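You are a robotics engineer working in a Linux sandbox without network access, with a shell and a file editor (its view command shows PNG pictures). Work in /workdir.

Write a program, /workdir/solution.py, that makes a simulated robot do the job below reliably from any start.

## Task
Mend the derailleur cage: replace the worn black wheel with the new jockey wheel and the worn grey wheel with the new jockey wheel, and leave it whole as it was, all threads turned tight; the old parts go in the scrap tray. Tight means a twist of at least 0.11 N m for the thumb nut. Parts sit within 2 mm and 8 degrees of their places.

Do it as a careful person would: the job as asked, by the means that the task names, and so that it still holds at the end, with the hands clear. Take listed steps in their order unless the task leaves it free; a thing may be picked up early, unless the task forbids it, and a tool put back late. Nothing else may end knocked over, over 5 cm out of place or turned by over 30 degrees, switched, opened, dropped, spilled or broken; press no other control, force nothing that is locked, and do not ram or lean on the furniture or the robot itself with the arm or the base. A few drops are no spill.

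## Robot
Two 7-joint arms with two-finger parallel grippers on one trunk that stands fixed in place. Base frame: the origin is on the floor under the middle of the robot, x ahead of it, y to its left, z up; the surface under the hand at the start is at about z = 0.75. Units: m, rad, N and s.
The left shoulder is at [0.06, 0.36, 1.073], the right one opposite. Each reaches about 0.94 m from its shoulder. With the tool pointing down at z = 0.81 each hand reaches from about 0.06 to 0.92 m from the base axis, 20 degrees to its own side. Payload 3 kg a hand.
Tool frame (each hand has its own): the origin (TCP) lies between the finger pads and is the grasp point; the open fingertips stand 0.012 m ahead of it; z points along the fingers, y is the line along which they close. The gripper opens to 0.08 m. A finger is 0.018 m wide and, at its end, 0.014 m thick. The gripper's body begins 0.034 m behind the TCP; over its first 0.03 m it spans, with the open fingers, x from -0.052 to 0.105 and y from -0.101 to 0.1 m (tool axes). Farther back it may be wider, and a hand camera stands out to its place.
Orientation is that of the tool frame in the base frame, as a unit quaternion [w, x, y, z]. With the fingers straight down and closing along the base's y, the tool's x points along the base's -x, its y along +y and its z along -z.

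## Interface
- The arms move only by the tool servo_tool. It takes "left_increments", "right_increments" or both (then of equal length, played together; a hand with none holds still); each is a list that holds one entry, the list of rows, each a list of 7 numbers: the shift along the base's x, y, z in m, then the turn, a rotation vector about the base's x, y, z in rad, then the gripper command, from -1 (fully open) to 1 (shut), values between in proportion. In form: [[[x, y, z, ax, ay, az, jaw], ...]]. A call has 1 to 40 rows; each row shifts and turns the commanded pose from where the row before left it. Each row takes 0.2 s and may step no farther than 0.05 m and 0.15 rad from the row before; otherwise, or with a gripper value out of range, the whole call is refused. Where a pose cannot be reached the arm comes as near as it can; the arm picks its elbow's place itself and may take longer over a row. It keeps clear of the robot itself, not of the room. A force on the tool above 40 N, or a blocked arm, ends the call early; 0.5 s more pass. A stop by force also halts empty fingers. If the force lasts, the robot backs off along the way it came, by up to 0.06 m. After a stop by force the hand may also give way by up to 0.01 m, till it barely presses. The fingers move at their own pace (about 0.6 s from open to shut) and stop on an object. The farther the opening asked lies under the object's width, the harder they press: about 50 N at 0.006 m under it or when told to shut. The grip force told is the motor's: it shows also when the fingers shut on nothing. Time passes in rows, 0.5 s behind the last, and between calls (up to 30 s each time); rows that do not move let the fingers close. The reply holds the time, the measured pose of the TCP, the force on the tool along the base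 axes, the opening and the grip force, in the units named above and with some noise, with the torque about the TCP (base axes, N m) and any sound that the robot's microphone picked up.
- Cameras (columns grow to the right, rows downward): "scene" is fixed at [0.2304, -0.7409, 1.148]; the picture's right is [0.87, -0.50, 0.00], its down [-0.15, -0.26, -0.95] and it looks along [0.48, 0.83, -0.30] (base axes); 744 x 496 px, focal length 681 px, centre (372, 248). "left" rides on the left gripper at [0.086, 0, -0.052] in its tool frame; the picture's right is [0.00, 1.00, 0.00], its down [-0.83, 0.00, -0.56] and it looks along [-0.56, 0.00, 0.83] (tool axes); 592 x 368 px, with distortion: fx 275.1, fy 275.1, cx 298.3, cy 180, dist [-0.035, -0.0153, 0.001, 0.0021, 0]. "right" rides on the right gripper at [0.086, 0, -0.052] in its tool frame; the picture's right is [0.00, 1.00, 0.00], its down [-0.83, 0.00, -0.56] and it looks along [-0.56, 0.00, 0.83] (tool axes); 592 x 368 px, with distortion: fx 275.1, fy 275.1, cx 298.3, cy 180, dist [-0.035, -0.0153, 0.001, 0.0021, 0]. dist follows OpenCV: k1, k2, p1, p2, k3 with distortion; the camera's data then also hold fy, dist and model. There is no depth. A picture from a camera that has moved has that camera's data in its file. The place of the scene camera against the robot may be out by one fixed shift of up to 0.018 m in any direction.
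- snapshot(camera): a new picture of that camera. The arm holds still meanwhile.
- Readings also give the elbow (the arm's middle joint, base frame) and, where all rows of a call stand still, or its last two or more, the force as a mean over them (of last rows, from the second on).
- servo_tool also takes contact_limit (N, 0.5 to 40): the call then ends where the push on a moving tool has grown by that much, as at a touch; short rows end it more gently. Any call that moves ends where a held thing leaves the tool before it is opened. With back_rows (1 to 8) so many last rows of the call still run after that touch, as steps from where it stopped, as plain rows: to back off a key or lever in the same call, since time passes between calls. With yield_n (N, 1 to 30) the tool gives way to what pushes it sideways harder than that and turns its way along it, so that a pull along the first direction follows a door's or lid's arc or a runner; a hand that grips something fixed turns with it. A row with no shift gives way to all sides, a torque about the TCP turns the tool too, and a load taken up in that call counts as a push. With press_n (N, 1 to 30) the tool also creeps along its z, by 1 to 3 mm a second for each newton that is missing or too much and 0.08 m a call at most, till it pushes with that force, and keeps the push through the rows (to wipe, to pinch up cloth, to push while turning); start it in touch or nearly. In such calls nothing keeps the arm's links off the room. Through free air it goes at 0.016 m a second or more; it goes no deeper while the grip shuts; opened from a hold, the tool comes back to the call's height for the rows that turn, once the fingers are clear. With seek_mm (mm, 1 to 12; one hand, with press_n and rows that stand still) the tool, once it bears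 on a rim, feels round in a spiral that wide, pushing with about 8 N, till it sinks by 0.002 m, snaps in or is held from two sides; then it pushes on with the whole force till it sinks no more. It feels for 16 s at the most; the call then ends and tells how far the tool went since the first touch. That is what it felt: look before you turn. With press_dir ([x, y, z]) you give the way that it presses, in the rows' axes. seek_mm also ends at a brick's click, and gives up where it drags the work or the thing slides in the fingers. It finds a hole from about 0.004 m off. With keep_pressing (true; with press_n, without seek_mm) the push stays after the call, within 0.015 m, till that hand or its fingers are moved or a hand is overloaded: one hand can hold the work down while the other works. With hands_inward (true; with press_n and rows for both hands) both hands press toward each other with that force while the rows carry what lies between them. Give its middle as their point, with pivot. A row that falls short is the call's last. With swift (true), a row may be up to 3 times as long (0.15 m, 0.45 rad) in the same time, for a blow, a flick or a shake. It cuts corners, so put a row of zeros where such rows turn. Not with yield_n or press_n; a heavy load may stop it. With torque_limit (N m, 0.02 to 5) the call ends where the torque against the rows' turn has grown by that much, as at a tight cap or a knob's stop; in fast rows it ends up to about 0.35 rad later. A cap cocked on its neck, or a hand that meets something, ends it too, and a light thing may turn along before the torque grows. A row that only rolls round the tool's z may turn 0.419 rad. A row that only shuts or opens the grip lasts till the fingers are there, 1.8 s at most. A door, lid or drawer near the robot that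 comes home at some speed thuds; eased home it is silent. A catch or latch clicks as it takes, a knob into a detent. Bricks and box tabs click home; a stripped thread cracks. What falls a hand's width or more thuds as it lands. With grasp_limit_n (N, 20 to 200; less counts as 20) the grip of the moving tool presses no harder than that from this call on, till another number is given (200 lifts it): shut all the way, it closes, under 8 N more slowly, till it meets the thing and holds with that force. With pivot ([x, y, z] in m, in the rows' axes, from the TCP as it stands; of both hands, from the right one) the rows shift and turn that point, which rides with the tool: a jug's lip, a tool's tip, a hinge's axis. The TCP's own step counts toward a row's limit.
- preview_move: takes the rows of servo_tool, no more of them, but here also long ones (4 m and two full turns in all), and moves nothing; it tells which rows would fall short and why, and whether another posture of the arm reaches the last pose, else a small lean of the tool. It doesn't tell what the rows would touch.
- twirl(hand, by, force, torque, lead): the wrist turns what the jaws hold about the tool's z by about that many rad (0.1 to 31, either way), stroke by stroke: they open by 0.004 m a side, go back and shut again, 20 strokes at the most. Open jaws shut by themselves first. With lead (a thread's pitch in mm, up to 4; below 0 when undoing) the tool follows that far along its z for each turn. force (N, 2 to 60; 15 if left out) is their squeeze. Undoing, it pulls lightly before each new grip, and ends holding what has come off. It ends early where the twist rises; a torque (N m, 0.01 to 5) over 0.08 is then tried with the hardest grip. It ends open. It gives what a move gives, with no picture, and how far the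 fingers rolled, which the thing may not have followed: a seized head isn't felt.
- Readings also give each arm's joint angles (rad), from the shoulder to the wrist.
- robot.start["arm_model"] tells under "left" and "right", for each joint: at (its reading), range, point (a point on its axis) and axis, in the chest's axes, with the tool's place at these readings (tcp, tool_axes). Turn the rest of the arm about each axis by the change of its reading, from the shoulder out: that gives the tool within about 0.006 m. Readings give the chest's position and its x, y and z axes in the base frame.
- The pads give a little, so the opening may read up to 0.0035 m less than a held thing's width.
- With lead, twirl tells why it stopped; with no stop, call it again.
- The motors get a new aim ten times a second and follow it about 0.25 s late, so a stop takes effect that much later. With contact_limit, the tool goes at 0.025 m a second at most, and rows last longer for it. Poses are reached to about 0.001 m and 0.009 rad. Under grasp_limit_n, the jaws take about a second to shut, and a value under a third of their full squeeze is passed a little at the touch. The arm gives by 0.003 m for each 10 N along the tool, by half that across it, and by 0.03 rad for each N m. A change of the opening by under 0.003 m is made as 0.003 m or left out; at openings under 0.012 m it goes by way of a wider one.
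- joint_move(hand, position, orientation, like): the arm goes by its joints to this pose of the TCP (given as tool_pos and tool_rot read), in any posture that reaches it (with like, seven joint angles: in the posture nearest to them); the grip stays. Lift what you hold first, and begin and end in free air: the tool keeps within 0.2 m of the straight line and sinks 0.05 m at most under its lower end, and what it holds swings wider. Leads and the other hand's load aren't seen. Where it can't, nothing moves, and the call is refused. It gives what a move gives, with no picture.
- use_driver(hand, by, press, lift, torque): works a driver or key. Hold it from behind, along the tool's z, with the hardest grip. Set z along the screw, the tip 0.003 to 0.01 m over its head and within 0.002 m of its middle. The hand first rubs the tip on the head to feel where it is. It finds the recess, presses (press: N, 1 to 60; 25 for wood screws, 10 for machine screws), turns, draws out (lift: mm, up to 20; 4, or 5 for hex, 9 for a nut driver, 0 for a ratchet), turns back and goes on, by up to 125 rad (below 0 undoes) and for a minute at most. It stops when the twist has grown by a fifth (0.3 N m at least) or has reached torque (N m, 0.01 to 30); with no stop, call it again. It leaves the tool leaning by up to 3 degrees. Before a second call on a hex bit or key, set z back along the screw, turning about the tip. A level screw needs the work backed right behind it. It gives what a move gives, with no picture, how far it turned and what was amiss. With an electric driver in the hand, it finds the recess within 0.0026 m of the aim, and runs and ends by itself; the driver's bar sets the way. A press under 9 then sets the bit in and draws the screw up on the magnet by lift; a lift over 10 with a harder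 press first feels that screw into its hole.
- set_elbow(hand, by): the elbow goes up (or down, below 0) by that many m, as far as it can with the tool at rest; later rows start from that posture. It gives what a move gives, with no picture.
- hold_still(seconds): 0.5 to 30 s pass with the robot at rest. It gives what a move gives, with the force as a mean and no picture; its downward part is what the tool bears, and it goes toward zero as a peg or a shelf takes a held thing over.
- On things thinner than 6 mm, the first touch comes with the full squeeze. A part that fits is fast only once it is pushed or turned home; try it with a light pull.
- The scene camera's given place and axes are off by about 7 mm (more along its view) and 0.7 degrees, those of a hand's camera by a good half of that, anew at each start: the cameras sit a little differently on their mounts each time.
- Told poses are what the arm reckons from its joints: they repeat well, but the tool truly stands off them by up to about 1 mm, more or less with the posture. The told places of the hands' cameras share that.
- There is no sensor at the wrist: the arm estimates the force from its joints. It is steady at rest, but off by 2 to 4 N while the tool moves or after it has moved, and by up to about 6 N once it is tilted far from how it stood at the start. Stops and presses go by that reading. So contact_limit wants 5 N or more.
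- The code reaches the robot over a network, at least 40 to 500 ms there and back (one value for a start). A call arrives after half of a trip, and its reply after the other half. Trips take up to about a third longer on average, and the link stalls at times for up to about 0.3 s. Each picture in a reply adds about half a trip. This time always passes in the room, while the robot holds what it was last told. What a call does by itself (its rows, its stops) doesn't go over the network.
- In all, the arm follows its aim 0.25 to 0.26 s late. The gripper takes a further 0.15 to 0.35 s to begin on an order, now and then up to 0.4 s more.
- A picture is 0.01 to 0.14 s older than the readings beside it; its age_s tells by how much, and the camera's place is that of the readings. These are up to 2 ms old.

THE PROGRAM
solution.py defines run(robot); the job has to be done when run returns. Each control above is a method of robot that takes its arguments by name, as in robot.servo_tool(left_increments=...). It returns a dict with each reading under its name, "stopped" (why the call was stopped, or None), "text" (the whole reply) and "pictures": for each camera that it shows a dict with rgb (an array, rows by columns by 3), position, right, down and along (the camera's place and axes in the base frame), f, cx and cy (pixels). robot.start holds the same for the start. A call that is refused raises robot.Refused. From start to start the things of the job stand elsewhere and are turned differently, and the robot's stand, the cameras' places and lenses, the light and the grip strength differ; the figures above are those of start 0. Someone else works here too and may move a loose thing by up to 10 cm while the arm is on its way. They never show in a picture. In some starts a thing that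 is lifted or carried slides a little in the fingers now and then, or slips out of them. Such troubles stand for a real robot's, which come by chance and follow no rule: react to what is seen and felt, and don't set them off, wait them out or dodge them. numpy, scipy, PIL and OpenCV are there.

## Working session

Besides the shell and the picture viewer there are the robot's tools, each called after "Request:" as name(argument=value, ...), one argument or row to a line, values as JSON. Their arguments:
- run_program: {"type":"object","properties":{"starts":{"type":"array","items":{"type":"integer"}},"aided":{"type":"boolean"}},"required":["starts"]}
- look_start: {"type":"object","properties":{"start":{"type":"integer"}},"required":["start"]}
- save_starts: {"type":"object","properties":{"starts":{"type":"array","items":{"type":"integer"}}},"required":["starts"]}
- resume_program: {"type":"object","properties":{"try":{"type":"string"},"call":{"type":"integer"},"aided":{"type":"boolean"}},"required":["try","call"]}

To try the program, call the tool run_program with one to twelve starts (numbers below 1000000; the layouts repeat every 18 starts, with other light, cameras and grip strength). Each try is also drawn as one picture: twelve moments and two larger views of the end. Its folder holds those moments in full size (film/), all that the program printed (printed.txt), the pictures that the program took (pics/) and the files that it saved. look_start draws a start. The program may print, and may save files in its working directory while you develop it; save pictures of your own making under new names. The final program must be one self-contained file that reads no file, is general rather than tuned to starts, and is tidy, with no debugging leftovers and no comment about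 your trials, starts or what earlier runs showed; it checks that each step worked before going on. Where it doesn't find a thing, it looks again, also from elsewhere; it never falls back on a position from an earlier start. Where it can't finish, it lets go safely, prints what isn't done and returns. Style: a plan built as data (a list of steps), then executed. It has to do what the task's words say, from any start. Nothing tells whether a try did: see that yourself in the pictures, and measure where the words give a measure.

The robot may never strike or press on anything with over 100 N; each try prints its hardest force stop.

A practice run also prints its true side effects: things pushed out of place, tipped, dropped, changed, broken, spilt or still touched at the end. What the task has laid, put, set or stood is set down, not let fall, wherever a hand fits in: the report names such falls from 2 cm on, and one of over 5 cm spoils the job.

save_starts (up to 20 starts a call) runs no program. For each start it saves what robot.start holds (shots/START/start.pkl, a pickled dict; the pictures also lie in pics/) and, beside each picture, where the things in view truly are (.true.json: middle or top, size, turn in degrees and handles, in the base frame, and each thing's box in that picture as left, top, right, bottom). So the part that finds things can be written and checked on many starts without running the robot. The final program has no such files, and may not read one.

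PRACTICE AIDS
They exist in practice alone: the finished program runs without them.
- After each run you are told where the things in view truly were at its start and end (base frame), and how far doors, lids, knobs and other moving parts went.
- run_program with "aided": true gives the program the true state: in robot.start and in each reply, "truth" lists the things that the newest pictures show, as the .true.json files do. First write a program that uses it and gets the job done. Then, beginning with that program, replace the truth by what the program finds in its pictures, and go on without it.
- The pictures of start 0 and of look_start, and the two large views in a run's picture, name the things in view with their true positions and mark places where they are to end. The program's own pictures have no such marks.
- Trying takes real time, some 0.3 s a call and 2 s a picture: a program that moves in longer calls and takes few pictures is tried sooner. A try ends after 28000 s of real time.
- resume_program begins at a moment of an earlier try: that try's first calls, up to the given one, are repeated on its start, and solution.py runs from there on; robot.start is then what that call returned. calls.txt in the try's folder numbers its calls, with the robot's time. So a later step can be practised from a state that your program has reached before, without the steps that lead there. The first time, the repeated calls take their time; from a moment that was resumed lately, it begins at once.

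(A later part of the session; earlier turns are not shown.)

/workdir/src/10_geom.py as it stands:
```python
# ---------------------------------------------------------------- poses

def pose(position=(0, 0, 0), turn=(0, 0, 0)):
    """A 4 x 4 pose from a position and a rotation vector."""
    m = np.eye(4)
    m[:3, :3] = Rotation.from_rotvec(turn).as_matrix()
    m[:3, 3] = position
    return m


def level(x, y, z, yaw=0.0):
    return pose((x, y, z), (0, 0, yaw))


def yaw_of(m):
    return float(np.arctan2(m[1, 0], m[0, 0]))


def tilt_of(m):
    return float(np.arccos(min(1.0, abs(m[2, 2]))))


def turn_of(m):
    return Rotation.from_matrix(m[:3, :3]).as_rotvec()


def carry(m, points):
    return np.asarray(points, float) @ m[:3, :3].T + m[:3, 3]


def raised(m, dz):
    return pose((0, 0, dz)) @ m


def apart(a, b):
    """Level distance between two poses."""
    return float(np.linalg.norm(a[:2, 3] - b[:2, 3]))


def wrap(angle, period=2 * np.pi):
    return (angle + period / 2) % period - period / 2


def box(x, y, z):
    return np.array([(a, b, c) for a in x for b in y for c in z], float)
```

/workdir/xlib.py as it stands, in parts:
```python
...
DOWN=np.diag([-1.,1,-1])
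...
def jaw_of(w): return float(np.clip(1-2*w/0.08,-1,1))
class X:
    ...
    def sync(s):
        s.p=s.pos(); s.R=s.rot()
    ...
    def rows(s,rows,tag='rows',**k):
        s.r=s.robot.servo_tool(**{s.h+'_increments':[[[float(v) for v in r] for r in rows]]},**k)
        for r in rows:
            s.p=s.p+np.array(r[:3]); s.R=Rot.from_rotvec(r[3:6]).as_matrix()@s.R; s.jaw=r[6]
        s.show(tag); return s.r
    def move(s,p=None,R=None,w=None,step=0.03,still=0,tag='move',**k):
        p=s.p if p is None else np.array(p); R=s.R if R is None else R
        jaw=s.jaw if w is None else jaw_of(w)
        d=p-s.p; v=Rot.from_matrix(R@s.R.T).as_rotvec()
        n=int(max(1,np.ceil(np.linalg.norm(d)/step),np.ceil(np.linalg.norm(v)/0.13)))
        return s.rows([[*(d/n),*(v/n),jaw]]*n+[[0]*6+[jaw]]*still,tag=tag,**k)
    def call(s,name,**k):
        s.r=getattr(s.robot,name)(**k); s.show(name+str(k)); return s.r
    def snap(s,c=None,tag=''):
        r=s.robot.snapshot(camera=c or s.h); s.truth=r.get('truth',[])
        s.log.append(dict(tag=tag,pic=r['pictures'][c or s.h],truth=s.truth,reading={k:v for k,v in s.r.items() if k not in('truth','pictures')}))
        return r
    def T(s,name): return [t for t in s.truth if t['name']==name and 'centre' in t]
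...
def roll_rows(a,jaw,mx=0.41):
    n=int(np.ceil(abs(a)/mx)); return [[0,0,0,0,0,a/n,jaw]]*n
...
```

```bash
cd /workdir; sed -n 117,210p runs/006_start4/log.txt | grep -E "twirl|tight|TRUTH thumb nut \[0.58" | cut -c1-260
```

```text
twirl{'hand': 'left', 'by': 3, 'lead': 0.8, 'torque': 0.15, 'force': 20} rt 490 t 156.2 p [0.5839, 0.2406, 0.8353] err [ 0.5  2.1 -0.4] rerr [-0.002 -0.011 -3.003] F [1.0, 0.8, -0.9] T [0.1, 0.33, -0.02] w 0.0284 0.1 j7 -1.258 None ['fingers rolled: 3.002', 's
   TRUTH thumb nut [0.584, 0.24, 0.827] -143.0 0 [0.822, 0.832]
tight 0.1 rt 531 t 169.2 p [0.5835, 0.24, 0.8354] err [-0.4 -0.6  0.1] rerr [-0.002 -0.003 -0.001] F [-0.4, -2.9, -0.4] T [0.15, 0.34, 0.07] w 0.016 48.7 j7 -0.218 None []
   TRUTH thumb nut [0.584, 0.241, 0.827] 173.0 0 [0.822, 0.832]
tight 0.15 rt 562 t 178.5 p [0.5834, 0.2401, 0.8353] err [-0.5 -0.5  0. ] rerr [-0.003  0.001  0.471] F [1.8, 1.4, -1.4] T [-0.06, 0.25, 0.22] w 0.016 48.8 j7 -0.333 stopped in row 8 (left hand): the torque grew by the amount asked; the commanded pose is now t
   TRUTH thumb nut [0.584, 0.241, 0.827] 165.0 0 [0.822, 0.832]
tight 0.2 rt 607 t 191.8 p [0.5837, 0.2403, 0.8352] err [ 0.3  0.2 -0.1] rerr [ 0.    -0.002 -0.004] F [1.1, 0.6, -0.3] T [-0.12, 0.08, 0.05] w 0.016 49.3 j7 -0.883 None []
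   TRUTH thumb nut [0.584, 0.241, 0.827] 131.0 0 [0.822, 0.832]
tight 0.25 rt 659 t 206.3 p [0.584, 0.2403, 0.8352] err [ 0.6  0.2 -0.1] rerr [-0.001 -0.003 -0.001] F [4.8, 2.7, -1.7] T [-0.01, 0.49, 0.01] w 0.016 49.0 j7 -1.422 None []
   TRUTH thumb nut [0.584, 0.241, 0.827] 96.0 0 [0.822, 0.832]
tight 0.3 rt 711 t 221.2 p [0.5833, 0.2398, 0.8353] err [-0.1 -0.3  0. ] rerr [-0.003 -0.001 -0.009] F [1.4, 0.9, -0.4] T [-0.06, 0.39, 0.07] w 0.016 49.2 j7 -1.963 None []
   TRUTH thumb nut [0.584, 0.241, 0.827] 61.0 0 [0.822, 0.832]
tight 0.4 rt 759 t 234.5 p [0.5833, 0.24, 0.8353] err [-0.1 -0.1  0. ] rerr [-0.004  0.001 -0.011] F [1.8, 0.2, 0.1] T [0.1, 0.42, 0.08] w 0.016 49.1 j7 -2.498 None []
   TRUTH thumb nut [0.584, 0.241, 0.827] 27.0 0 [0.822, 0.832]
tight 0.6 rt 804 t 247.4 p [0.5833, 0.2402, 0.8352] err [-0.1  0.1 -0.1] rerr [-0.003  0.005 -0.012] F [1.7, 0.4, 0.9] T [-0.03, 0.3, 0.15] w 0.016 49.0 j7 -3.028 None []
   TRUTH thumb nut [0.584, 0.241, 0.827] -8.0 0 [0.822, 0.832]
   TRUTH thumb nut [0.584, 0.241, 0.827] 4.0 0 [0.822, 0.832]
```

```bash
cd /workdir; grep -n -B3 -A1 -m1 "stops so far" runs/006_start14/log.txt | cut -c1-700; cat runs/006_start14/printed.txt | tail; sed -n 1,200p vis0.py
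```

```text
128-up rt 746 t 262.6 p [0.6956, 0.1875, 0.8454] err [-0.4 -0.5 -0.1] rerr [-0.003  0.003  0.006] F [-0.6, -1.8, -1.6] T [-0.01, -0.03, 0.13] w 0.0468 42.8 j7 0.77 None []
129-over rt 748 t 263.8 p [0.6945, 0.187, 0.8424] err [-0.9 -0.4  0.6] rerr [-0.002  0.001  0.006] F [0.2, -1.0, -1.6] T [0.01, 0.06, 0.2] w 0.0468 42.3 j7 0.771 None []
130-TRY worn black wheel (0, 0, 0) actual off [  1.    0.1 -24.6]
131:down rt 753 t 266.1 p [0.6949, 0.1862, 0.8272] err [-0.5 -1.2 12.4] rerr [-0.002  0.001  0.006] F [-0.4, -1.3, 0.2] T [0.01, 0.14, 0.11] w 0.0468 43.8 j7 0.77 stopped in row 7 (left hand): the force on the tool passed its limit at 40 N (the readings are from after the stop); the commanded pose is now the measured one ['stops so far: 1, the hardest at 40 N', 'stopped in row 7 (left hand): the force on the tool passed its limit at 40 N (the readings are from after the stop); the commanded pose is now the measured one']
132-   got [ 1.  -0.8 -9.4]
import numpy as np,cv2,pickle
from scipy.spatial.transform import Rotation
from scipy.optimize import least_squares
from numpy.linalg import inv,norm
exec(open('/workdir/src/10_geom.py').read())
ANY=(0,0,0); GREEN=(-1,1,0); RED=(1,-1,0); YELLOW=(0,1,-1); WARM=(.7,0,-.7)
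ALWAYS,NEAR,FAR=0,1,-1
def circle(r,cx=0,cy=0,step=0.0015,hole=False):
    a=np.linspace(0,2*np.pi,max(10,int(2*np.pi*r/step)),endpoint=False)
    n=np.c_[np.cos(a),np.sin(a)]
    return np.c_[n*r+(cx,cy),-n if hole else n]
def rectangle(l,w,cx=0,cy=0,step=0.004,margin=0.004):
    u=np.arange(-l/2+margin,l/2-margin+1e-9,step);v=np.arange(-w/2+margin,w/2-margin+1e-9,step)
    return np.array([(cx+a,cy+s*w/2,0,s) for s in(-1,1) for a in u]+[(cx+s*l/2,cy+b,s,0) for s in(-1,1) for b in v])
def bone(R=0.0135,D=0.037,W=0.008,cut=0.062):
    out=[]
    for s in(-1,1):
        for a in np.linspace(-np.pi/2,np.pi/2,22): out.append((s*(D+R*np.cos(a)),R*np.sin(a),s*np.cos(a),np.sin(a)))
        for u in np.arange(-0.024,0.0241,0.002):
            h=np.sqrt(cut**2-u*u); out.append((u,s*(W+cut-h),-u/cut,s*h/cut))
        for u in(-.034,-.031,-.028,.028,.031,.034): out.append((u,s*R,0,s))
    return np.array(out)
def rim(o,z,side=ALWAYS,tint=ANY,weight=1.0):
    k=np.ones(len(o)); return np.c_[o[:,:2],k*z,o[:,2:],0*k,k*side,k*weight,np.outer(k,tint)]
def silhouette(o,z0,z1,tint=ANY,weight=1.0): return np.vstack([rim(o,z0,NEAR,tint,weight),rim(o,z1,FAR,tint,weight)])
class Camera:
    def __init__(s,pic):
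        l=np.log(pic['rgb'].reshape(-1,3)+4.); s.white=np.exp(np.median(l-l[:,1:2],0)); s.error=np.zeros(6)
class View:
    def __init__(s,pic,camera,reading=None,hand='left'):
        s.camera=camera; s.pic=pic
        s.told=pose(pic['position'],Rotation.from_matrix(np.array([pic['right'],pic['down'],pic['along']]).T).as_rotvec())
        s.rgb=cv2.GaussianBlur((pic['rgb']/camera.white).astype(np.float32),(0,0),0.7)
        s.free=np.ones(s.rgb.shape[:2],np.uint8)
        if reading:
            q=reading[hand+'_tool_rot']; s.tool=pose(reading[hand+'_tool_pos'],Rotation.from_quat([*q[1:],q[0]]).as_rotvec()); s.width=w=reading[hand+'_gripper_width']/2
            for k in(-1,1):
                for b in [box((-.012,.012),(k*(w-.002),k*(w+.016)),(-.012,.015)),np.vstack([box((-.012,.012),(k*(w+.002),k*(w+.018)),(-.005,)),box((-.014,.014),(k*(w+.012),k*(w+.04)),(-.04,))])]:
                    cv2.fillConvexPoly(s.free,cv2.convexHull(s.project(carry(s.tool,b)).astype(np.int32)),0)
    def eye(s,error=None):
        e=s.camera.error if error is None else error
        return s.told@pose(e[:3],e[3:])
    def project(s,P,error=None):
        eye=s.eye(error); q=(P-eye[:3,3])@eye[:3,:3]; p=s.pic
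        z=np.maximum(q[...,2],1e-3); x=q[...,0]/z; y=q[...,1]/z
        k1,k2,p1,p2,k3=p.get('dist',[0]*5); r2=np.minimum(x*x+y*y,2.0); d=1+r2*(k1+r2*(k2+r2*k3))
        return np.stack([p['cx']+p['f']*(x*d+2*p1*x*y+p2*(r2+2*x*x)),p['cy']+p.get('fy',p['f'])*(y*d+p1*(r2+2*y*y)+2*p2*x*y)],-1)
    def sample(s,img,uv):
        sh=uv.shape[:-1]; u=uv.reshape(len(uv),-1,2).astype(np.float32)
        return cv2.remap(img,u[...,0],u[...,1],cv2.INTER_LINEAR).reshape(sh+img.shape[2:])
    def match(s,shape,m,reach):
        P=carry(m,shape[:,:3]); N=shape[:,3:6]@m[:3,:3].T
        uv=s.project(P); h,w=s.free.shape
        facing=np.sign(((s.eye()[:3,3]-P)*N).sum(1))
        ok=(shape[:,6]*facing>=0)&(uv[:,0]>3)&(uv[:,0]<w-4)&(uv[:,1]>3)&(uv[:,1]<h-4)
        ok[ok]=s.free[uv[ok,1].astype(int),uv[ok,0].astype(int)]>0
        idx=np.flatnonzero(ok)
        if not len(idx): return idx,np.zeros((0,2)),np.zeros((0,2)),np.zeros(0)
        P,N,uv,tint=P[ok],N[ok],uv[ok],shape[ok,8:11]
        t=s.project(P+1e-4*np.cross(m[:3,2],N))-uv; t/=norm(t,axis=1,keepdims=True)
        n=np.c_[t[:,1],-t[:,0]]; n*=np.sign(((s.project(P+1e-4*N)-uv)*n).sum(1))[:,None]
        d=np.arange(-reach-1.5,reach+1.51,0.5)
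        grid=uv[:,None,None]+d[:,None,None]*n[:,None,None]+np.array([-1.2,0,1.2])[:,None]*t[:,None,None]
        prof=s.sample(s.rgb,grid).mean(2)
        step=prof[:,:-2]-prof[:,2:]
        r=np.where(tint.any(1)[:,None],3*np.einsum('nsc,nc->ns',step,tint),norm(step,axis=2)/1.7)
        lvl=prof.mean(2)[:,1:-1]+20
        a,b,c=r[:,:-2],r[:,1:-1],r[:,2:]; d=d[2:-2]
        strength=np.clip(b/lvl[:,1:-1],0,None)
        score=np.where((b>=a)&(b>c),strength/(strength+0.15),0)*np.exp(-0.5*(d/reach)**2)
        k=score.argmax(1); i=np.arange(len(k))
        off=d[k]+0.25*(a[i,k]-c[i,k])/np.minimum(a[i,k]-2*b[i,k]+c[i,k],-1e-6)
        conf=np.where(score[i,k]>0,np.clip((strength[i,k]-0.02)/0.06,0,1),0)
        return idx,uv+off[:,None]*n,n,conf
def draw(v,shapes,scale=2,crop=None):
    im=cv2.resize((255*(v.pic['rgb'][...,::-1]/255.)**.7).astype(np.uint8),None,fx=scale,fy=scale,interpolation=cv2.INTER_CUBIC)
    im[cv2.resize(v.free,None,fx=scale,fy=scale,interpolation=0)==0,0]+=40
    for shape,m in shapes:
        idx,q,n,c=v.match(shape,m,2); uv=v.project(carry(m,shape[idx,:3])); r=np.abs(((uv-q)*n).sum(1))
        for p,rr,cc in zip(uv,r,c): cv2.circle(im,tuple(np.round((p+.5)*scale-.5).astype(int)),1,(255,0,0) if cc<.3 else (0,255,0) if rr<.8 else (0,0,255),-1)
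    return im
```

```bash
cd /workdir; cat g4.py; cat g5.py; cat mont.py; cat shots/0/pics/000_left.true.json 2>/dev/null | head -c 3000; ls shots/0 shots/0/pics
```

```text
from vis0 import *
from mont import mont
np.set_printoptions(precision=4,suppress=True,linewidth=200)
def cage(g):
    H,L,W,z0,R,Wa,hs,cu=g; zp=0.0558
    return np.vstack([silhouette(rectangle(L,W),z0,H,GREEN),rim(bone(R=R,W=Wa),zp)+[cu,*[0]*10]]+[rim(circle(0.0022,u+cu,0,hole=True),zp) for u in(-hs,0,hs)])
g0=np.array([0.014,0.15,0.12,0.002,0.0135,0.008,0.014,0])
res={}
for run in ['005_start0','005_start4','005_start10']:
    L=pickle.load(open(f'runs/{run}/log.pkl','rb'))
    cam=Camera(L[0]['pic'])
    V=[View(e['pic'],cam,e['reading']) for e in L[-7:]]
    t=[t for t in L[-1]['truth'] if t['name']=='rear derailleur'][0]
    x0=np.r_[t['centre'][:2],np.radians(t['yaw']),np.zeros(6),g0]; x=x0.copy()
    sig=np.r_[1,1,1,[.005]*3,[.01]*3,[.002,1e-5,1e-5,.001,.001,.001,.001,.001]]
    for reach in(14,10,6,4,3,2,2):
        cam.error=x[3:9]; m=level(x[0],x[1],0.75,x[2]); sh=cage(x[9:])
        M=[v.match(sh,m,reach) for v in V]
        def f(x):
            m=level(x[0],x[1],0.75,x[2]); sh=cage(np.r_[x[9],0.15,0.12,x[12:]])
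            return np.concatenate([((v.project(carry(m,sh[i,:3]),x[3:9])-q)*n).sum(1)*c for v,(i,q,n,c) in zip(V,M)]+[(x-x0)/sig*(1 if reach<5 else np.r_[[1]*9,[100]*8])])
        x=least_squares(f,x,loss='cauchy',f_scale=reach/4,x_scale=1e-3).x
    cam.error=x[3:9]; r=f(x)
    print(run,t['centre'],t['yaw'],x[:2],np.degrees(x[2]),'err',x[3:9],'g',x[9:]*1e3,'med',np.median(np.abs(r)))
    res[run]=(x[3:9],level(x[0],x[1],0.75,x[2]))
    mont([draw(v,[(cage(x[9:]),res[run][1])],1.5) for v in V[1:]],f'tmp/{run}.png',2)
pickle.dump(res,open('tmp/cal.pkl','wb'))
from vis0 import *
from mont import mont
import glob,json
cal=pickle.load(open('tmp/cal.pkl','rb'))
def load(run):
    out=[]
    for f in sorted(glob.glob(f'runs/{run}/pics/*_left.png')):
        p=json.load(open(f[:-4]+'.json')); p['rgb']=cv2.imread(f)[...,::-1].copy(); p['name']=f[-12:-9]; out.append(p)
    return out
def rect(v,m,z,hw,hh,res,grid=0.01,gam=.7):
    u,w=np.meshgrid(np.arange(-hw,hw,res),-np.arange(-hh,hh,res))
    uv=v.project(carry(m,np.stack([u,w,0*u+z],-1))).astype(np.float32)
    im=cv2.remap(v.pic['rgb'],uv[...,0],uv[...,1],cv2.INTER_CUBIC)[...,::-1]
    im=(255*(im/255.)**gam).astype(np.uint8).copy()
    for a in np.arange(-int(hw/grid),int(hw/grid)+1):
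        for b in np.arange(-int(hh/grid),int(hh/grid)+1):
            cv2.circle(im,(int(round((a*grid+hw)/res)),int(round((b*grid+hh)/res))),2 if a*b==0 else 1,(255,0,255),-1)
    return im
if __name__=='__main__':
    P=load('002_start0'); cam=Camera(P[0]); cam.error=cal['005_start0'][0]
    V={p['name']:View(p,cam) for p in P}
    b=level(0.563,0.408,0.75,np.radians(-81.5))
    mont([rect(V['019'],b,0.009,0.11,0.135,0.0003),rect(V['023'],b,0.021,0.11,0.135,0.0003)],'tmp/a.png',2)
    mont([rect(V[k],level(0.654,0.374,0.75,np.radians(-81.5)),z,0.03,0.03,0.00012) for k in('019','021','028') for z in(0.023,0.026)][:4]+[rect(V[k],level(0.641,0.465,0.75,np.radians(-81.5)),0.023,0.03,0.03,0.00012) for k in('019','021')],'tmp/b.png',3)
import sys,cv2,numpy as np,glob
def mont(files,out,cols=3,scale=1.0,crop=None,label=True):
    ims=[]
    for f in files:
        im=cv2.imread(f) if isinstance(f,str) else f
        if crop: im=im[crop[1]:crop[3],crop[0]:crop[2]]
        im=cv2.resize(im,None,fx=scale,fy=scale,interpolation=cv2.INTER_CUBIC)
        if label and isinstance(f,str): cv2.putText(im,'/'.join(f.split('/')[-3::2])[:-4],(4,14),0,0.45,(255,255,0),1)
        ims.append(im)
    h=max(i.shape[0] for i in ims); w=max(i.shape[1] for i in ims)
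    ims=[cv2.copyMakeBorder(i,0,h-i.shape[0],0,w-i.shape[1],0) for i in ims]
    while len(ims)%cols: ims.append(np.zeros_like(ims[0]))
    cv2.imwrite(out,np.vstack([np.hstack(ims[i:i+cols]) for i in range(0,len(ims),cols)]))
if __name__=='__main__':
    mont(sys.argv[4:],sys.argv[1],int(sys.argv[2]),float(sys.argv[3]))
{"time_s": 0.0, "things": [{"name": "rear derailleur", "centre": [0.669, 0.159, 0.789], "size": [0.15, 0.12, 0.078], "yaw": -77.0, "tilt": 0, "foot_top_z": [0.75, 0.827], "box": [170, 183, 272, 256]}, {"name": "new jockey wheel", "centre": [0.641, 0.465, 0.771], "size": [0.049, 0.049, 0.009], "yaw": -81.0, "tilt": 0, "foot_top_z": [0.767, 0.776], "box": [385, 202, 414, 224]}, {"name": "new jockey wheel", "centre": [0.654, 0.374, 0.771], "size": [0.049, 0.049, 0.009], "yaw": -81.0, "tilt": 0, "foot_top_z": [0.767, 0.776], "box": [331, 207, 359, 229]}, {"name": "cage plate", "centre": [0.669, 0.159, 0.817], "size": [0.101, 0.027, 0.002], "yaw": -77.0, "tilt": 0, "foot_top_z": [0.815, 0.818], "box": [185, 233, 245, 252]}, {"name": "thumb nut", "centre": [0.661, 0.195, 0.823], "size": [0.018, 0.018, 0.01], "yaw": -77.0, "tilt": 0, "foot_top_z": [0.818, 0.828], "box": [229, 236, 242, 248]}, {"name": "thumb nut", "centre": [0.677, 0.123, 0.823], "size": [0.018, 0.018, 0.01], "yaw": -77.0, "tilt": 0, "foot_top_z": [0.818, 0.828], "box": [187, 242, 199, 254]}, {"name": "worn black wheel", "centre": [0.661, 0.194, 0.81], "size": [0.048, 0.048, 0.009], "yaw": -77.0, "tilt": 0, "foot_top_z": [0.806, 0.815], "box": [223, 225, 252, 245]}, {"name": "worn grey wheel", "centre": [0.678, 0.122, 0.81], "size": [0.048, 0.048, 0.009], "yaw": -77.0, "tilt": 0, "foot_top_z": [0.806, 0.815], "box": [181, 233, 207, 251]}, {"name": "scrap tray", "top": [0.536, -0.055, 0.754], "size":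 [0.142, 0.102], "yaw": -83.0}, {"name": "derailleur leaflet", "centre": [0.788, -0.223, 0.883], "size": [0.42, 0.193, 0.265], "yaw": -86.0, "tilt": 0, "foot_top_z": [0.75, 1.015], "box": [-40, 214, 159, 396]}, {"name": "scrap tray", "centre": [0.536, -0.055, 0.764], "size": [0.15, 0.11, 0.028], "yaw": -83.0, "tilt": 0, "foot_top_z": [0.75, 0.778], "box": [13, 114, 136, 192]}, {"name": "jockey wheel board", "centre": [0.563, 0.408, 0.76], "size": [0.2, 0.25, 0.021], "yaw": -81.0, "tilt": 0, "foot_top_z": [0.75, 0.771], "box": [296, 80, 447, 232]}, {"name": "pliers", "centre": [0.823, 0.035, 0.755], "size": [0.03, 0.19, 0.011], "yaw": -83.0, "tilt": 0, "foot_top_z": [0.749, 0.761], "box": [155, 238, 172, 261]}, {"name": "pliers handle", "centre": [0.831, 0.039, 0.755], "moves": "turns", "axis": [0.0, 0.0, -1.0], "pivot": [0.855, 0.038, 0.755], "now": -0.0, "shut_open": [-6.0, 32.0], "box": [171, 238, 183, 262]}, {"name": "box spanner", "centre": [0.825, 0.132, 0.767], "size": [0.209, 0.024, 0.064], "yaw": -66.0, "tilt": 97, "foot_top_z": [0.745, 0.79], "box": [193, 253, 270, 282]}]}shots/0:
pics
start.pkl

shots/0/pics:
000_left.json
000_left.png
000_left.true.json
000_right.json
000_right.png
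000_right.true.json
000_scene.json
000_scene.png
000_scene.true.json
```

```bash
cd /workdir; cat > solution.py <<'EOF'
import sys; sys.path.insert(0,'/workdir')
from xlib import *
def run(robot):
    out=sys.stdout; sys.stdout=open('log.txt','w')
    try: exp(robot)
    finally: sys.stdout.flush(); sys.stdout=out
def exp(robot):
    x=X(robot)
    which={0.4233:0,0.4744:4,0.516:10,0.4988:14,0.5564:3,0.5143:15}
    S=which[min(which,key=lambda k:abs(k-x.p[0]))]
    def j7(): return x.r['left_joint angles'][6]
    def roll(a): x.rows(roll_rows(a,x.jaw),tag='roll')
    nuts=[np.array(t['centre']) for t in x.T('thumb nut')]
    rp=np.array(robot.start['right_tool_pos']); d=np.array([0.35,-0.45,1.1])-rp
    robot.servo_tool(right_increments=[[[*map(float,d/12),0,0,0,-1]]*12])
    op=jaw_of(0.027); n=min(nuts,key=lambda n:n[0])
    x.move([n[0],n[1],0.87],DOWN,w=0.03)
    roll(-2.6-j7())
    def yaw():
        x.snap(); t=min(x.T('thumb nut'),key=lambda t:np.linalg.norm(np.array(t['centre'])-n)); b=x.T('rear derailleur')[0]
        return t['yaw'],t['centre'],b['yaw'],b['centre']
    def centre():
        x.sync(); c=yaw()[1]; x.move([c[0],c[1],0.8315],still=1)
    x.move([n[0],n[1],0.8315],step=0.01,still=2)
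    def Tz(): return x.r['left_wrist_torque'][2]
    def M(a,limit=200,step=0.01):
        x.rows([[0]*6+[1]]*3,grasp_limit_n=limit); t0=Tz(); j0=j7()
        k=min(36,max(1,int(round(abs(a)/step))))
        x.rows([[0,0,0,0,0,a/k,1]]*k+[[0]*6+[1]]*3); t1=Tz(); j1=j7(); g=x.r['left_finger_force']; w=x.r['left_gripper_width']
        x.rows([[0]*6+[op]]*3); t2=Tz()
        print('M',a,limit,'T',t0,t1,t2,'diff',round(t1-t2,2),'dj',round(j1-j0,3),round(j7()-j1,3),g,w,yaw(),flush=True)
    def tw(t,by=8):
        x.call('twirl',hand='left',by=by,lead=0.8,torque=t,force=20); x.sync(); x.jaw=op; print('M twirl',t,yaw(),x.r['stopped'],[l for l in x.r['text'].split('\n') if not l.startswith(('time_s','left_','right_','chest '))])
        if j7()<-2: roll(1.5)
        centre()
    print('M start',yaw())
    if S in(15,3):
        for a in(0.02,0.04,0.06,0.1,0.1,0.1): M(a)
    x.rows([[0]*6+[1]]+roll_rows(3.0,1)+[[0]*6+[1]],tag='turn',grasp_limit_n=200); x.rows([[0]*6+[op]]*2); print('M undone',yaw())
    if S in(0,10):
        tw(0.15 if S==0 else 0.2)
        for a in(0.02,0.04,0.06,0.08,0.1,0.15,0.2,0.3,0.5): M(-a)
    elif S in(4,14):
        M(-2.0,20,0.3)
        for a in(0.3,0.3,0.3,0.3,0.3): M(-a,20,0.03)
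        for a in(0.02,0.04,0.06,0.08,0.1,0.15,0.2,0.3,0.5): M(-a)
    else:
        tw(0.13)
        for t in(0.16,0.2,0.25,0.3,0.4,0.6): tw(t,2)
        for a in(0.02,0.04,0.06,0.1,0.1,0.1): M(a)
    x.move(x.p+[0,0,0.05])
EOF
```

```text
(no output)
```

Request:
run_program(
  starts=[0,10,4,14,15,3],
  aided=true,
)

```text
start 0: the program ran to its end; ended at 107 s after 49 calls; force stops 0; side effects: none; picture: runs/007_start0/film.png
truly, at the start (base frame, m): rear derailleur middle [0.669, 0.159, 0.789], turned -77.0 degrees; new jockey wheel middle [0.641, 0.465, 0.771], turned -81.0 degrees; new jockey wheel middle [0.654, 0.374, 0.771], turned -81.0 degrees; cage plate middle [0.669, 0.159, 0.817], turned -77.0 degrees; thumb nut middle [0.661, 0.195, 0.823], turned -77.0 degrees; thumb nut middle [0.677, 0.123, 0.823], turned -77.0 degrees; worn black wheel middle [0.661, 0.194, 0.81], turned -77.0 degrees; worn grey wheel middle [0.678, 0.122, 0.81], turned -77.0 degrees; scrap tray top [0.536, -0.055, 0.754], turned -83.0 degrees; derailleur leaflet middle [0.788, -0.223, 0.883], turned -86.0 degrees; scrap tray middle [0.536, -0.055, 0.764], turned -83.0 degrees; jockey wheel board middle [0.563, 0.408, 0.76], turned -81.0 degrees; pliers middle [0.823, 0.035, 0.755], turned -83.0 degrees; pliers handle middle [0.831, 0.039, 0.755], turned to -0.0 degrees (shut -6.0, open 32.0); box spanner middle [0.825, 0.132, 0.767], turned -66.0 degrees
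truly, at the end (base frame, m): rear derailleur middle [0.669, 0.159, 0.789], turned -77.0 degrees; new jockey wheel middle [0.641, 0.465, 0.771], turned -81.0 degrees; new jockey wheel middle [0.654, 0.374, 0.771], turned -81.0 degrees; cage plate middle [0.669, 0.159, 0.817], turned -77.0 degrees; thumb nut middle [0.661, 0.195, 0.823], turned -95.0 degrees; thumb nut middle [0.677, 0.123, 0.823], turned -77.0 degrees; worn black wheel middle [0.661, 0.195, 0.81], turned -77.0 degrees; worn grey wheel middle [0.677, 0.123, 0.81], turned -77.0 degrees; scrap tray top [0.536, -0.055, 0.754], turned -83.0 degrees; box spanner middle [0.825, 0.132, 0.767], turned -66.0 degrees; pliers handle middle [0.831, 0.039, 0.755], turned to -0.0 degrees (shut -6.0, open 32.0); jockey wheel board middle [0.563, 0.408, 0.76], turned -81.0 degrees; pliers middle [0.823, 0.035, 0.755], turned -83.0 degrees; scrap tray middle [0.536, -0.055, 0.764], turned -83.0 degrees; ninth length of chain middle [0.966, 0.312, 0.754], turned to -0.0 degrees (shut -100.0, open 100.0); eighth length of chain middle [0.958, 0.361, 0.754], turned to 0.0 degrees (shut -100.0, open 100.0)
truly, parts that move: pliers handle turns from -6 (shut) to 32 (open) degrees: -0 at the start, -0 to -0 on the way, -0 at the end; ninth length of chain turns from -100 (shut) to 100 (open) degrees: -0 at the start, -0 to -0 on the way, -0 at the end; eighth length of chain turns from -100 (shut) to 100 (open) degrees: 0 at the start, 0 to 0 on the way, 0 at the end

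start 10: the program ran to its end; ended at 101 s after 49 calls; force stops 0; side effects: none; picture: runs/007_start10/film.png
truly, at the start (base frame, m): rear derailleur middle [0.625, 0.093, 0.789], turned -96.0 degrees; new jockey wheel middle [0.651, 0.426, 0.771], turned -87.0 degrees; new jockey wheel middle [0.657, 0.333, 0.771], turned -87.0 degrees; cage plate middle [0.625, 0.093, 0.817], turned -96.0 degrees; thumb nut middle [0.629, 0.13, 0.823], turned -96.0 degrees; thumb nut middle [0.621, 0.056, 0.823], turned -96.0 degrees; worn black wheel middle [0.629, 0.129, 0.81], turned -96.0 degrees; worn grey wheel middle [0.621, 0.056, 0.81], turned -96.0 degrees; scrap tray top [0.605, -0.097, 0.754], turned -80.0 degrees; jockey wheel board middle [0.569, 0.375, 0.76], turned -87.0 degrees; scrap tray middle [0.605, -0.097, 0.764], turned -80.0 degrees; derailleur leaflet middle [0.851, -0.275, 0.883], turned -85.0 degrees
truly, at the end (base frame, m): rear derailleur middle [0.625, 0.093, 0.789], turned -96.0 degrees; new jockey wheel middle [0.651, 0.426, 0.771], turned -87.0 degrees; new jockey wheel middle [0.657, 0.333, 0.771], turned -87.0 degrees; cage plate middle [0.625, 0.093, 0.817], turned -96.0 degrees; thumb nut middle [0.629, 0.13, 0.823], turned -96.0 degrees; thumb nut middle [0.621, 0.056, 0.823], turned -113.0 degrees; worn black wheel middle [0.629, 0.129, 0.81], turned -96.0 degrees; worn grey wheel middle [0.621, 0.056, 0.81], turned -96.0 degrees; scrap tray top [0.605, -0.097, 0.754], turned -80.0 degrees; scrap tray middle [0.605, -0.097, 0.764], turned -80.0 degrees; box spanner middle [0.882, 0.106, 0.767], turned -62.0 degrees; pliers handle middle [0.894, 0.014, 0.755], turned to -0.0 degrees (shut -6.0, open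 32.0); pliers middle [0.887, 0.009, 0.755], turned -80.0 degrees; jockey wheel board middle [0.569, 0.375, 0.76], turned -87.0 degrees; derailleur leaflet middle [0.851, -0.275, 0.883], turned -85.0 degrees; crank bolt middle [1.01, 0.145, 0.761], turned -80.0 degrees
truly, parts that move: pliers handle turns from -6 (shut) to 32 (open) degrees: -0 at the start, -0 to -0 on the way, -0 at the end

start 4: the program ran to its end; ended at 126 s after 69 calls; force stops 0; side effects: none; picture: runs/007_start4/film.png
truly, at the start (base frame, m): rear derailleur middle [0.572, 0.203, 0.789], turned -113.0 degrees; new jockey wheel middle [0.616, 0.495, 0.771], turned -78.0 degrees; new jockey wheel middle [0.634, 0.404, 0.771], turned -78.0 degrees; cage plate middle [0.572, 0.203, 0.817], turned -113.0 degrees; thumb nut middle [0.586, 0.237, 0.823], turned -113.0 degrees; thumb nut middle [0.557, 0.169, 0.823], turned -113.0 degrees; worn black wheel middle [0.586, 0.237, 0.81], turned -113.0 degrees; worn grey wheel middle [0.557, 0.168, 0.81], turned -113.0 degrees; scrap tray top [0.541, -0.036, 0.754], turned -82.0 degrees; scrap tray middle [0.541, -0.036, 0.764], turned -82.0 degrees; jockey wheel board middle [0.542, 0.433, 0.76], turned -78.0 degrees; derailleur leaflet middle [0.752, -0.199, 0.883], turned -83.0 degrees
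truly, at the end (base frame, m): rear derailleur middle [0.576, 0.211, 0.789], turned -111.0 degrees; new jockey wheel middle [0.616, 0.495, 0.771], turned -78.0 degrees; new jockey wheel middle [0.634, 0.404, 0.771], turned -78.0 degrees; cage plate middle [0.576, 0.211, 0.817], turned -111.0 degrees; thumb nut middle [0.589, 0.245, 0.823], turned -111.0 degrees; thumb nut middle [0.563, 0.176, 0.823], turned -127.0 degrees; worn black wheel middle [0.589, 0.244, 0.81], turned -111.0 degrees; worn grey wheel middle [0.563, 0.175, 0.81], turned -111.0 degrees; scrap tray top [0.541, -0.036, 0.754], turned -82.0 degrees; scrap tray middle [0.541, -0.036, 0.764], turned -82.0 degrees; box spanner middle [0.826, 0.156, 0.767], turned -64.0 degrees; jockey wheel board middle [0.542, 0.433, 0.76], turned -78.0 degrees; crank bolt middle [0.955, 0.191, 0.761], turned -82.0 degrees; spare pedal middle [0.569, -0.542, 0.761], turned 4.0 degrees; derailleur leaflet middle [0.752, -0.199, 0.883], turned -83.0 degrees; spare pedal platform middle [0.573, -0.598, 0.761], turned to 0.0 degrees (shut 0.0, open 360.0)
truly, parts that move: spare pedal platform turns from 0 (shut) to 360 (open) degrees: 0 at the start, 0 to 0 on the way, 0 at the end; pliers handle turns from -6 (shut) to 32 (open) degrees: -0 at the start, -0 to -0 on the way, -0 at the end

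start 14: the program ran to its end; ended at 146 s after 69 calls; force stops 0; side effects: none; picture: runs/007_start14/film.png
truly, at the start (base frame, m): rear derailleur middle [0.664, 0.168, 0.789], turned -149.0 degrees; new jockey wheel middle [0.608, 0.47, 0.771], turned -81.0 degrees; new jockey wheel middle [0.623, 0.379, 0.771], turned -81.0 degrees; cage plate middle [0.665, 0.168, 0.817], turned -149.0 degrees; thumb nut middle [0.696, 0.187, 0.823], turned -149.0 degrees; thumb nut middle [0.633, 0.149, 0.823], turned -149.0 degrees; worn black wheel middle [0.696, 0.187, 0.81], turned -149.0 degrees; worn grey wheel middle [0.632, 0.148, 0.81], turned -149.0 degrees; scrap tray top [0.585, -0.086, 0.754], turned -77.0 degrees; jockey wheel board middle [0.532, 0.411, 0.76], turned -81.0 degrees; scrap tray middle [0.585, -0.086, 0.764], turned -77.0 degrees; derailleur leaflet middle [0.827, -0.228, 0.883], turned -74.0 degrees; pliers handle middle [0.868, 0.039, 0.755], turned to -0.0 degrees (shut -6.0, open 32.0); pliers middle [0.861, 0.033, 0.755], turned -77.0 degrees; box spanner middle [0.852, 0.13, 0.767], turned -60.0 degrees; derailleur cage middle [0.777, 0.704, 0.876], turned to -0.0 degrees (shut 0.0, open 70.0)
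truly, at the end (base frame, m): rear derailleur middle [0.666, 0.177, 0.789], turned -149.0 degrees; new jockey wheel middle [0.608, 0.47, 0.771], turned -81.0 degrees; new jockey wheel middle [0.623, 0.379, 0.771], turned -81.0 degrees; cage plate middle [0.666, 0.177, 0.817], turned -149.0 degrees; thumb nut middle [0.698, 0.196, 0.823], turned -149.0 degrees; thumb nut middle [0.635, 0.158, 0.823], turned -162.0 degrees; worn black wheel middle [0.698, 0.196, 0.81], turned -149.0 degrees; worn grey wheel middle [0.634, 0.158, 0.81], turned -149.0 degrees; scrap tray top [0.585, -0.086, 0.754], turned -77.0 degrees; box spanner middle [0.852, 0.13, 0.767], turned -60.0 degrees; scrap tray middle [0.585, -0.086, 0.764], turned -77.0 degrees; pliers handle middle [0.868, 0.039, 0.755], turned to -0.0 degrees (shut -6.0, open 32.0); jockey wheel board middle [0.532, 0.411, 0.76], turned -81.0 degrees; crank bolt middle [0.978, 0.175, 0.761], turned -77.0 degrees; ninth length of chain middle [0.974, 0.325, 0.754], turned to -0.0 degrees (shut -100.0, open 100.0); eighth length of chain middle [0.96, 0.373, 0.754], turned to 0.0 degrees (shut -100.0, open 100.0)
truly, parts that move: pliers handle turns from -6 (shut) to 32 (open) degrees: -0 at the start, -0 to -0 on the way, -0 at the end; derailleur cage turns from 0 (shut) to 70 (open) degrees: -0 at the start, -0 to -0 on the way, -0 at the end; ninth length of chain turns from -100 (shut) to 100 (open) degrees: -0 at the start, -0 to -0 on the way, -0 at the end; eighth length of chain turns from -100 (shut) to 100 (open) degrees: 0 at the start, 0 to 0 on the way, 0 at the end

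start 15: the program ran to its end; ended at 215 s after 90 calls; force stops 0; side effects: none; picture: runs/007_start15/film.png
truly, at the start (base frame, m): rear derailleur middle [0.66, 0.181, 0.789], turned -137.0 degrees; new jockey wheel middle [0.641, 0.447, 0.771], turned -85.0 degrees; new jockey wheel middle [0.649, 0.355, 0.771], turned -85.0 degrees; cage plate middle [0.661, 0.181, 0.817], turned -137.0 degrees; thumb nut middle [0.688, 0.206, 0.823], turned -137.0 degrees; thumb nut middle [0.633, 0.156, 0.823], turned -137.0 degrees; worn black wheel middle [0.687, 0.206, 0.81], turned -137.0 degrees; worn grey wheel middle [0.633, 0.155, 0.81], turned -137.0 degrees; scrap tray top [0.601, -0.03, 0.754], turned -78.0 degrees; scrap tray middle [0.601, -0.03, 0.764], turned -78.0 degrees; jockey wheel board middle [0.56, 0.394, 0.76], turned -85.0 degrees; derailleur leaflet middle [0.873, -0.196, 0.883], turned -77.0 degrees
truly, at the end (base frame, m): rear derailleur middle [0.66, 0.18, 0.789], turned -137.0 degrees; cage plate middle [0.66, 0.18, 0.817], turned -137.0 degrees; thumb nut middle [0.687, 0.206, 0.823], turned -137.0 degrees; thumb nut middle [0.633, 0.155, 0.823], turned -133.0 degrees; worn black wheel middle [0.687, 0.205, 0.81], turned -137.0 degrees; worn grey wheel middle [0.633, 0.155, 0.81], turned -137.0 degrees; scrap tray top [0.601, -0.03, 0.754], turned -78.0 degrees; scrap tray middle [0.601, -0.03, 0.764], turned -78.0 degrees; box spanner middle [0.871, 0.184, 0.767], turned -60.0 degrees; jockey wheel board middle [0.56, 0.394, 0.76], turned -85.0 degrees; pliers handle middle [0.885, 0.092, 0.755], turned to -0.0 degrees (shut -6.0, open 32.0); pliers middle [0.879, 0.087, 0.755], turned -78.0 degrees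; crank bolt middle [0.997, 0.227, 0.761], turned -78.0 degrees; derailleur leaflet middle [0.873, -0.196, 0.883], turned -77.0 degrees; ninth length of chain middle [0.995, 0.377, 0.754], turned to -0.0 degrees (shut -100.0, open 100.0)
truly, parts that move: pliers handle turns from -6 (shut) to 32 (open) degrees: -0 at the start, -0 to -0 on the way, -0 at the end; ninth length of chain turns from -100 (shut) to 100 (open) degrees: -0 at the start, -0 to -0 on the way, -0 at the end

start 3: the program ran to its end; ended at 228 s after 90 calls; force stops 0; side effects: none; picture: runs/007_start3/film.png
truly, at the start (base frame, m): rear derailleur middle [0.657, 0.102, 0.789], turned -163.0 degrees; new jockey wheel middle [0.715, 0.352, 0.771], turned -93.0 degrees; new jockey wheel middle [0.711, 0.259, 0.771], turned -93.0 degrees; cage plate middle [0.657, 0.102, 0.817], turned -163.0 degrees; thumb nut middle [0.692, 0.112, 0.823], turned -163.0 degrees; thumb nut middle [0.621, 0.091, 0.823], turned -163.0 degrees; worn black wheel middle [0.692, 0.112, 0.81], turned -163.0 degrees; worn grey wheel middle [0.621, 0.091, 0.81], turned -163.0 degrees; scrap tray top [0.61, -0.139, 0.754], turned -86.0 degrees; scrap tray middle [0.61, -0.139, 0.764], turned -86.0 degrees; jockey wheel board middle [0.628, 0.31, 0.76], turned -93.0 degrees; derailleur leaflet middle [0.842, -0.34, 0.883], turned -90.0 degrees; pliers handle middle [0.908, -0.058, 0.755], turned to -0.0 degrees (shut -6.0, open 32.0); pliers middle [0.901, -0.062, 0.755], turned -86.0 degrees
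truly, at the end (base frame, m): rear derailleur middle [0.656, 0.102, 0.789], turned -164.0 degrees; new jockey wheel middle [0.715, 0.352, 0.771], turned -93.0 degrees; new jockey wheel middle [0.711, 0.259, 0.771], turned -93.0 degrees; cage plate middle [0.656, 0.102, 0.817], turned -164.0 degrees; thumb nut middle [0.692, 0.112, 0.823], turned -163.0 degrees; thumb nut middle [0.621, 0.091, 0.823], turned -158.0 degrees; worn black wheel middle [0.692, 0.112, 0.81], turned -164.0 degrees; worn grey wheel middle [0.621, 0.091, 0.81], turned -164.0 degrees; scrap tray top [0.61, -0.139, 0.754], turned -86.0 degrees; jockey wheel board middle [0.628, 0.31, 0.76], turned -93.0 degrees; scrap tray middle [0.61, -0.139, 0.764], turned -86.0 degrees; box spanner middle [0.906, 0.035, 0.767], turned -68.0 degrees; pliers handle middle [0.908, -0.058, 0.755], turned to -0.0 degrees (shut -6.0, open 32.0); pliers middle [0.901, -0.062, 0.755], turned -86.0 degrees; crank bolt middle [1.037, 0.061, 0.761], turned -86.0 degrees
truly, parts that move: pliers handle turns from -6 (shut) to 32 (open) degrees: -0 at the start, -0 to -0 on the way, -0 at the end
```

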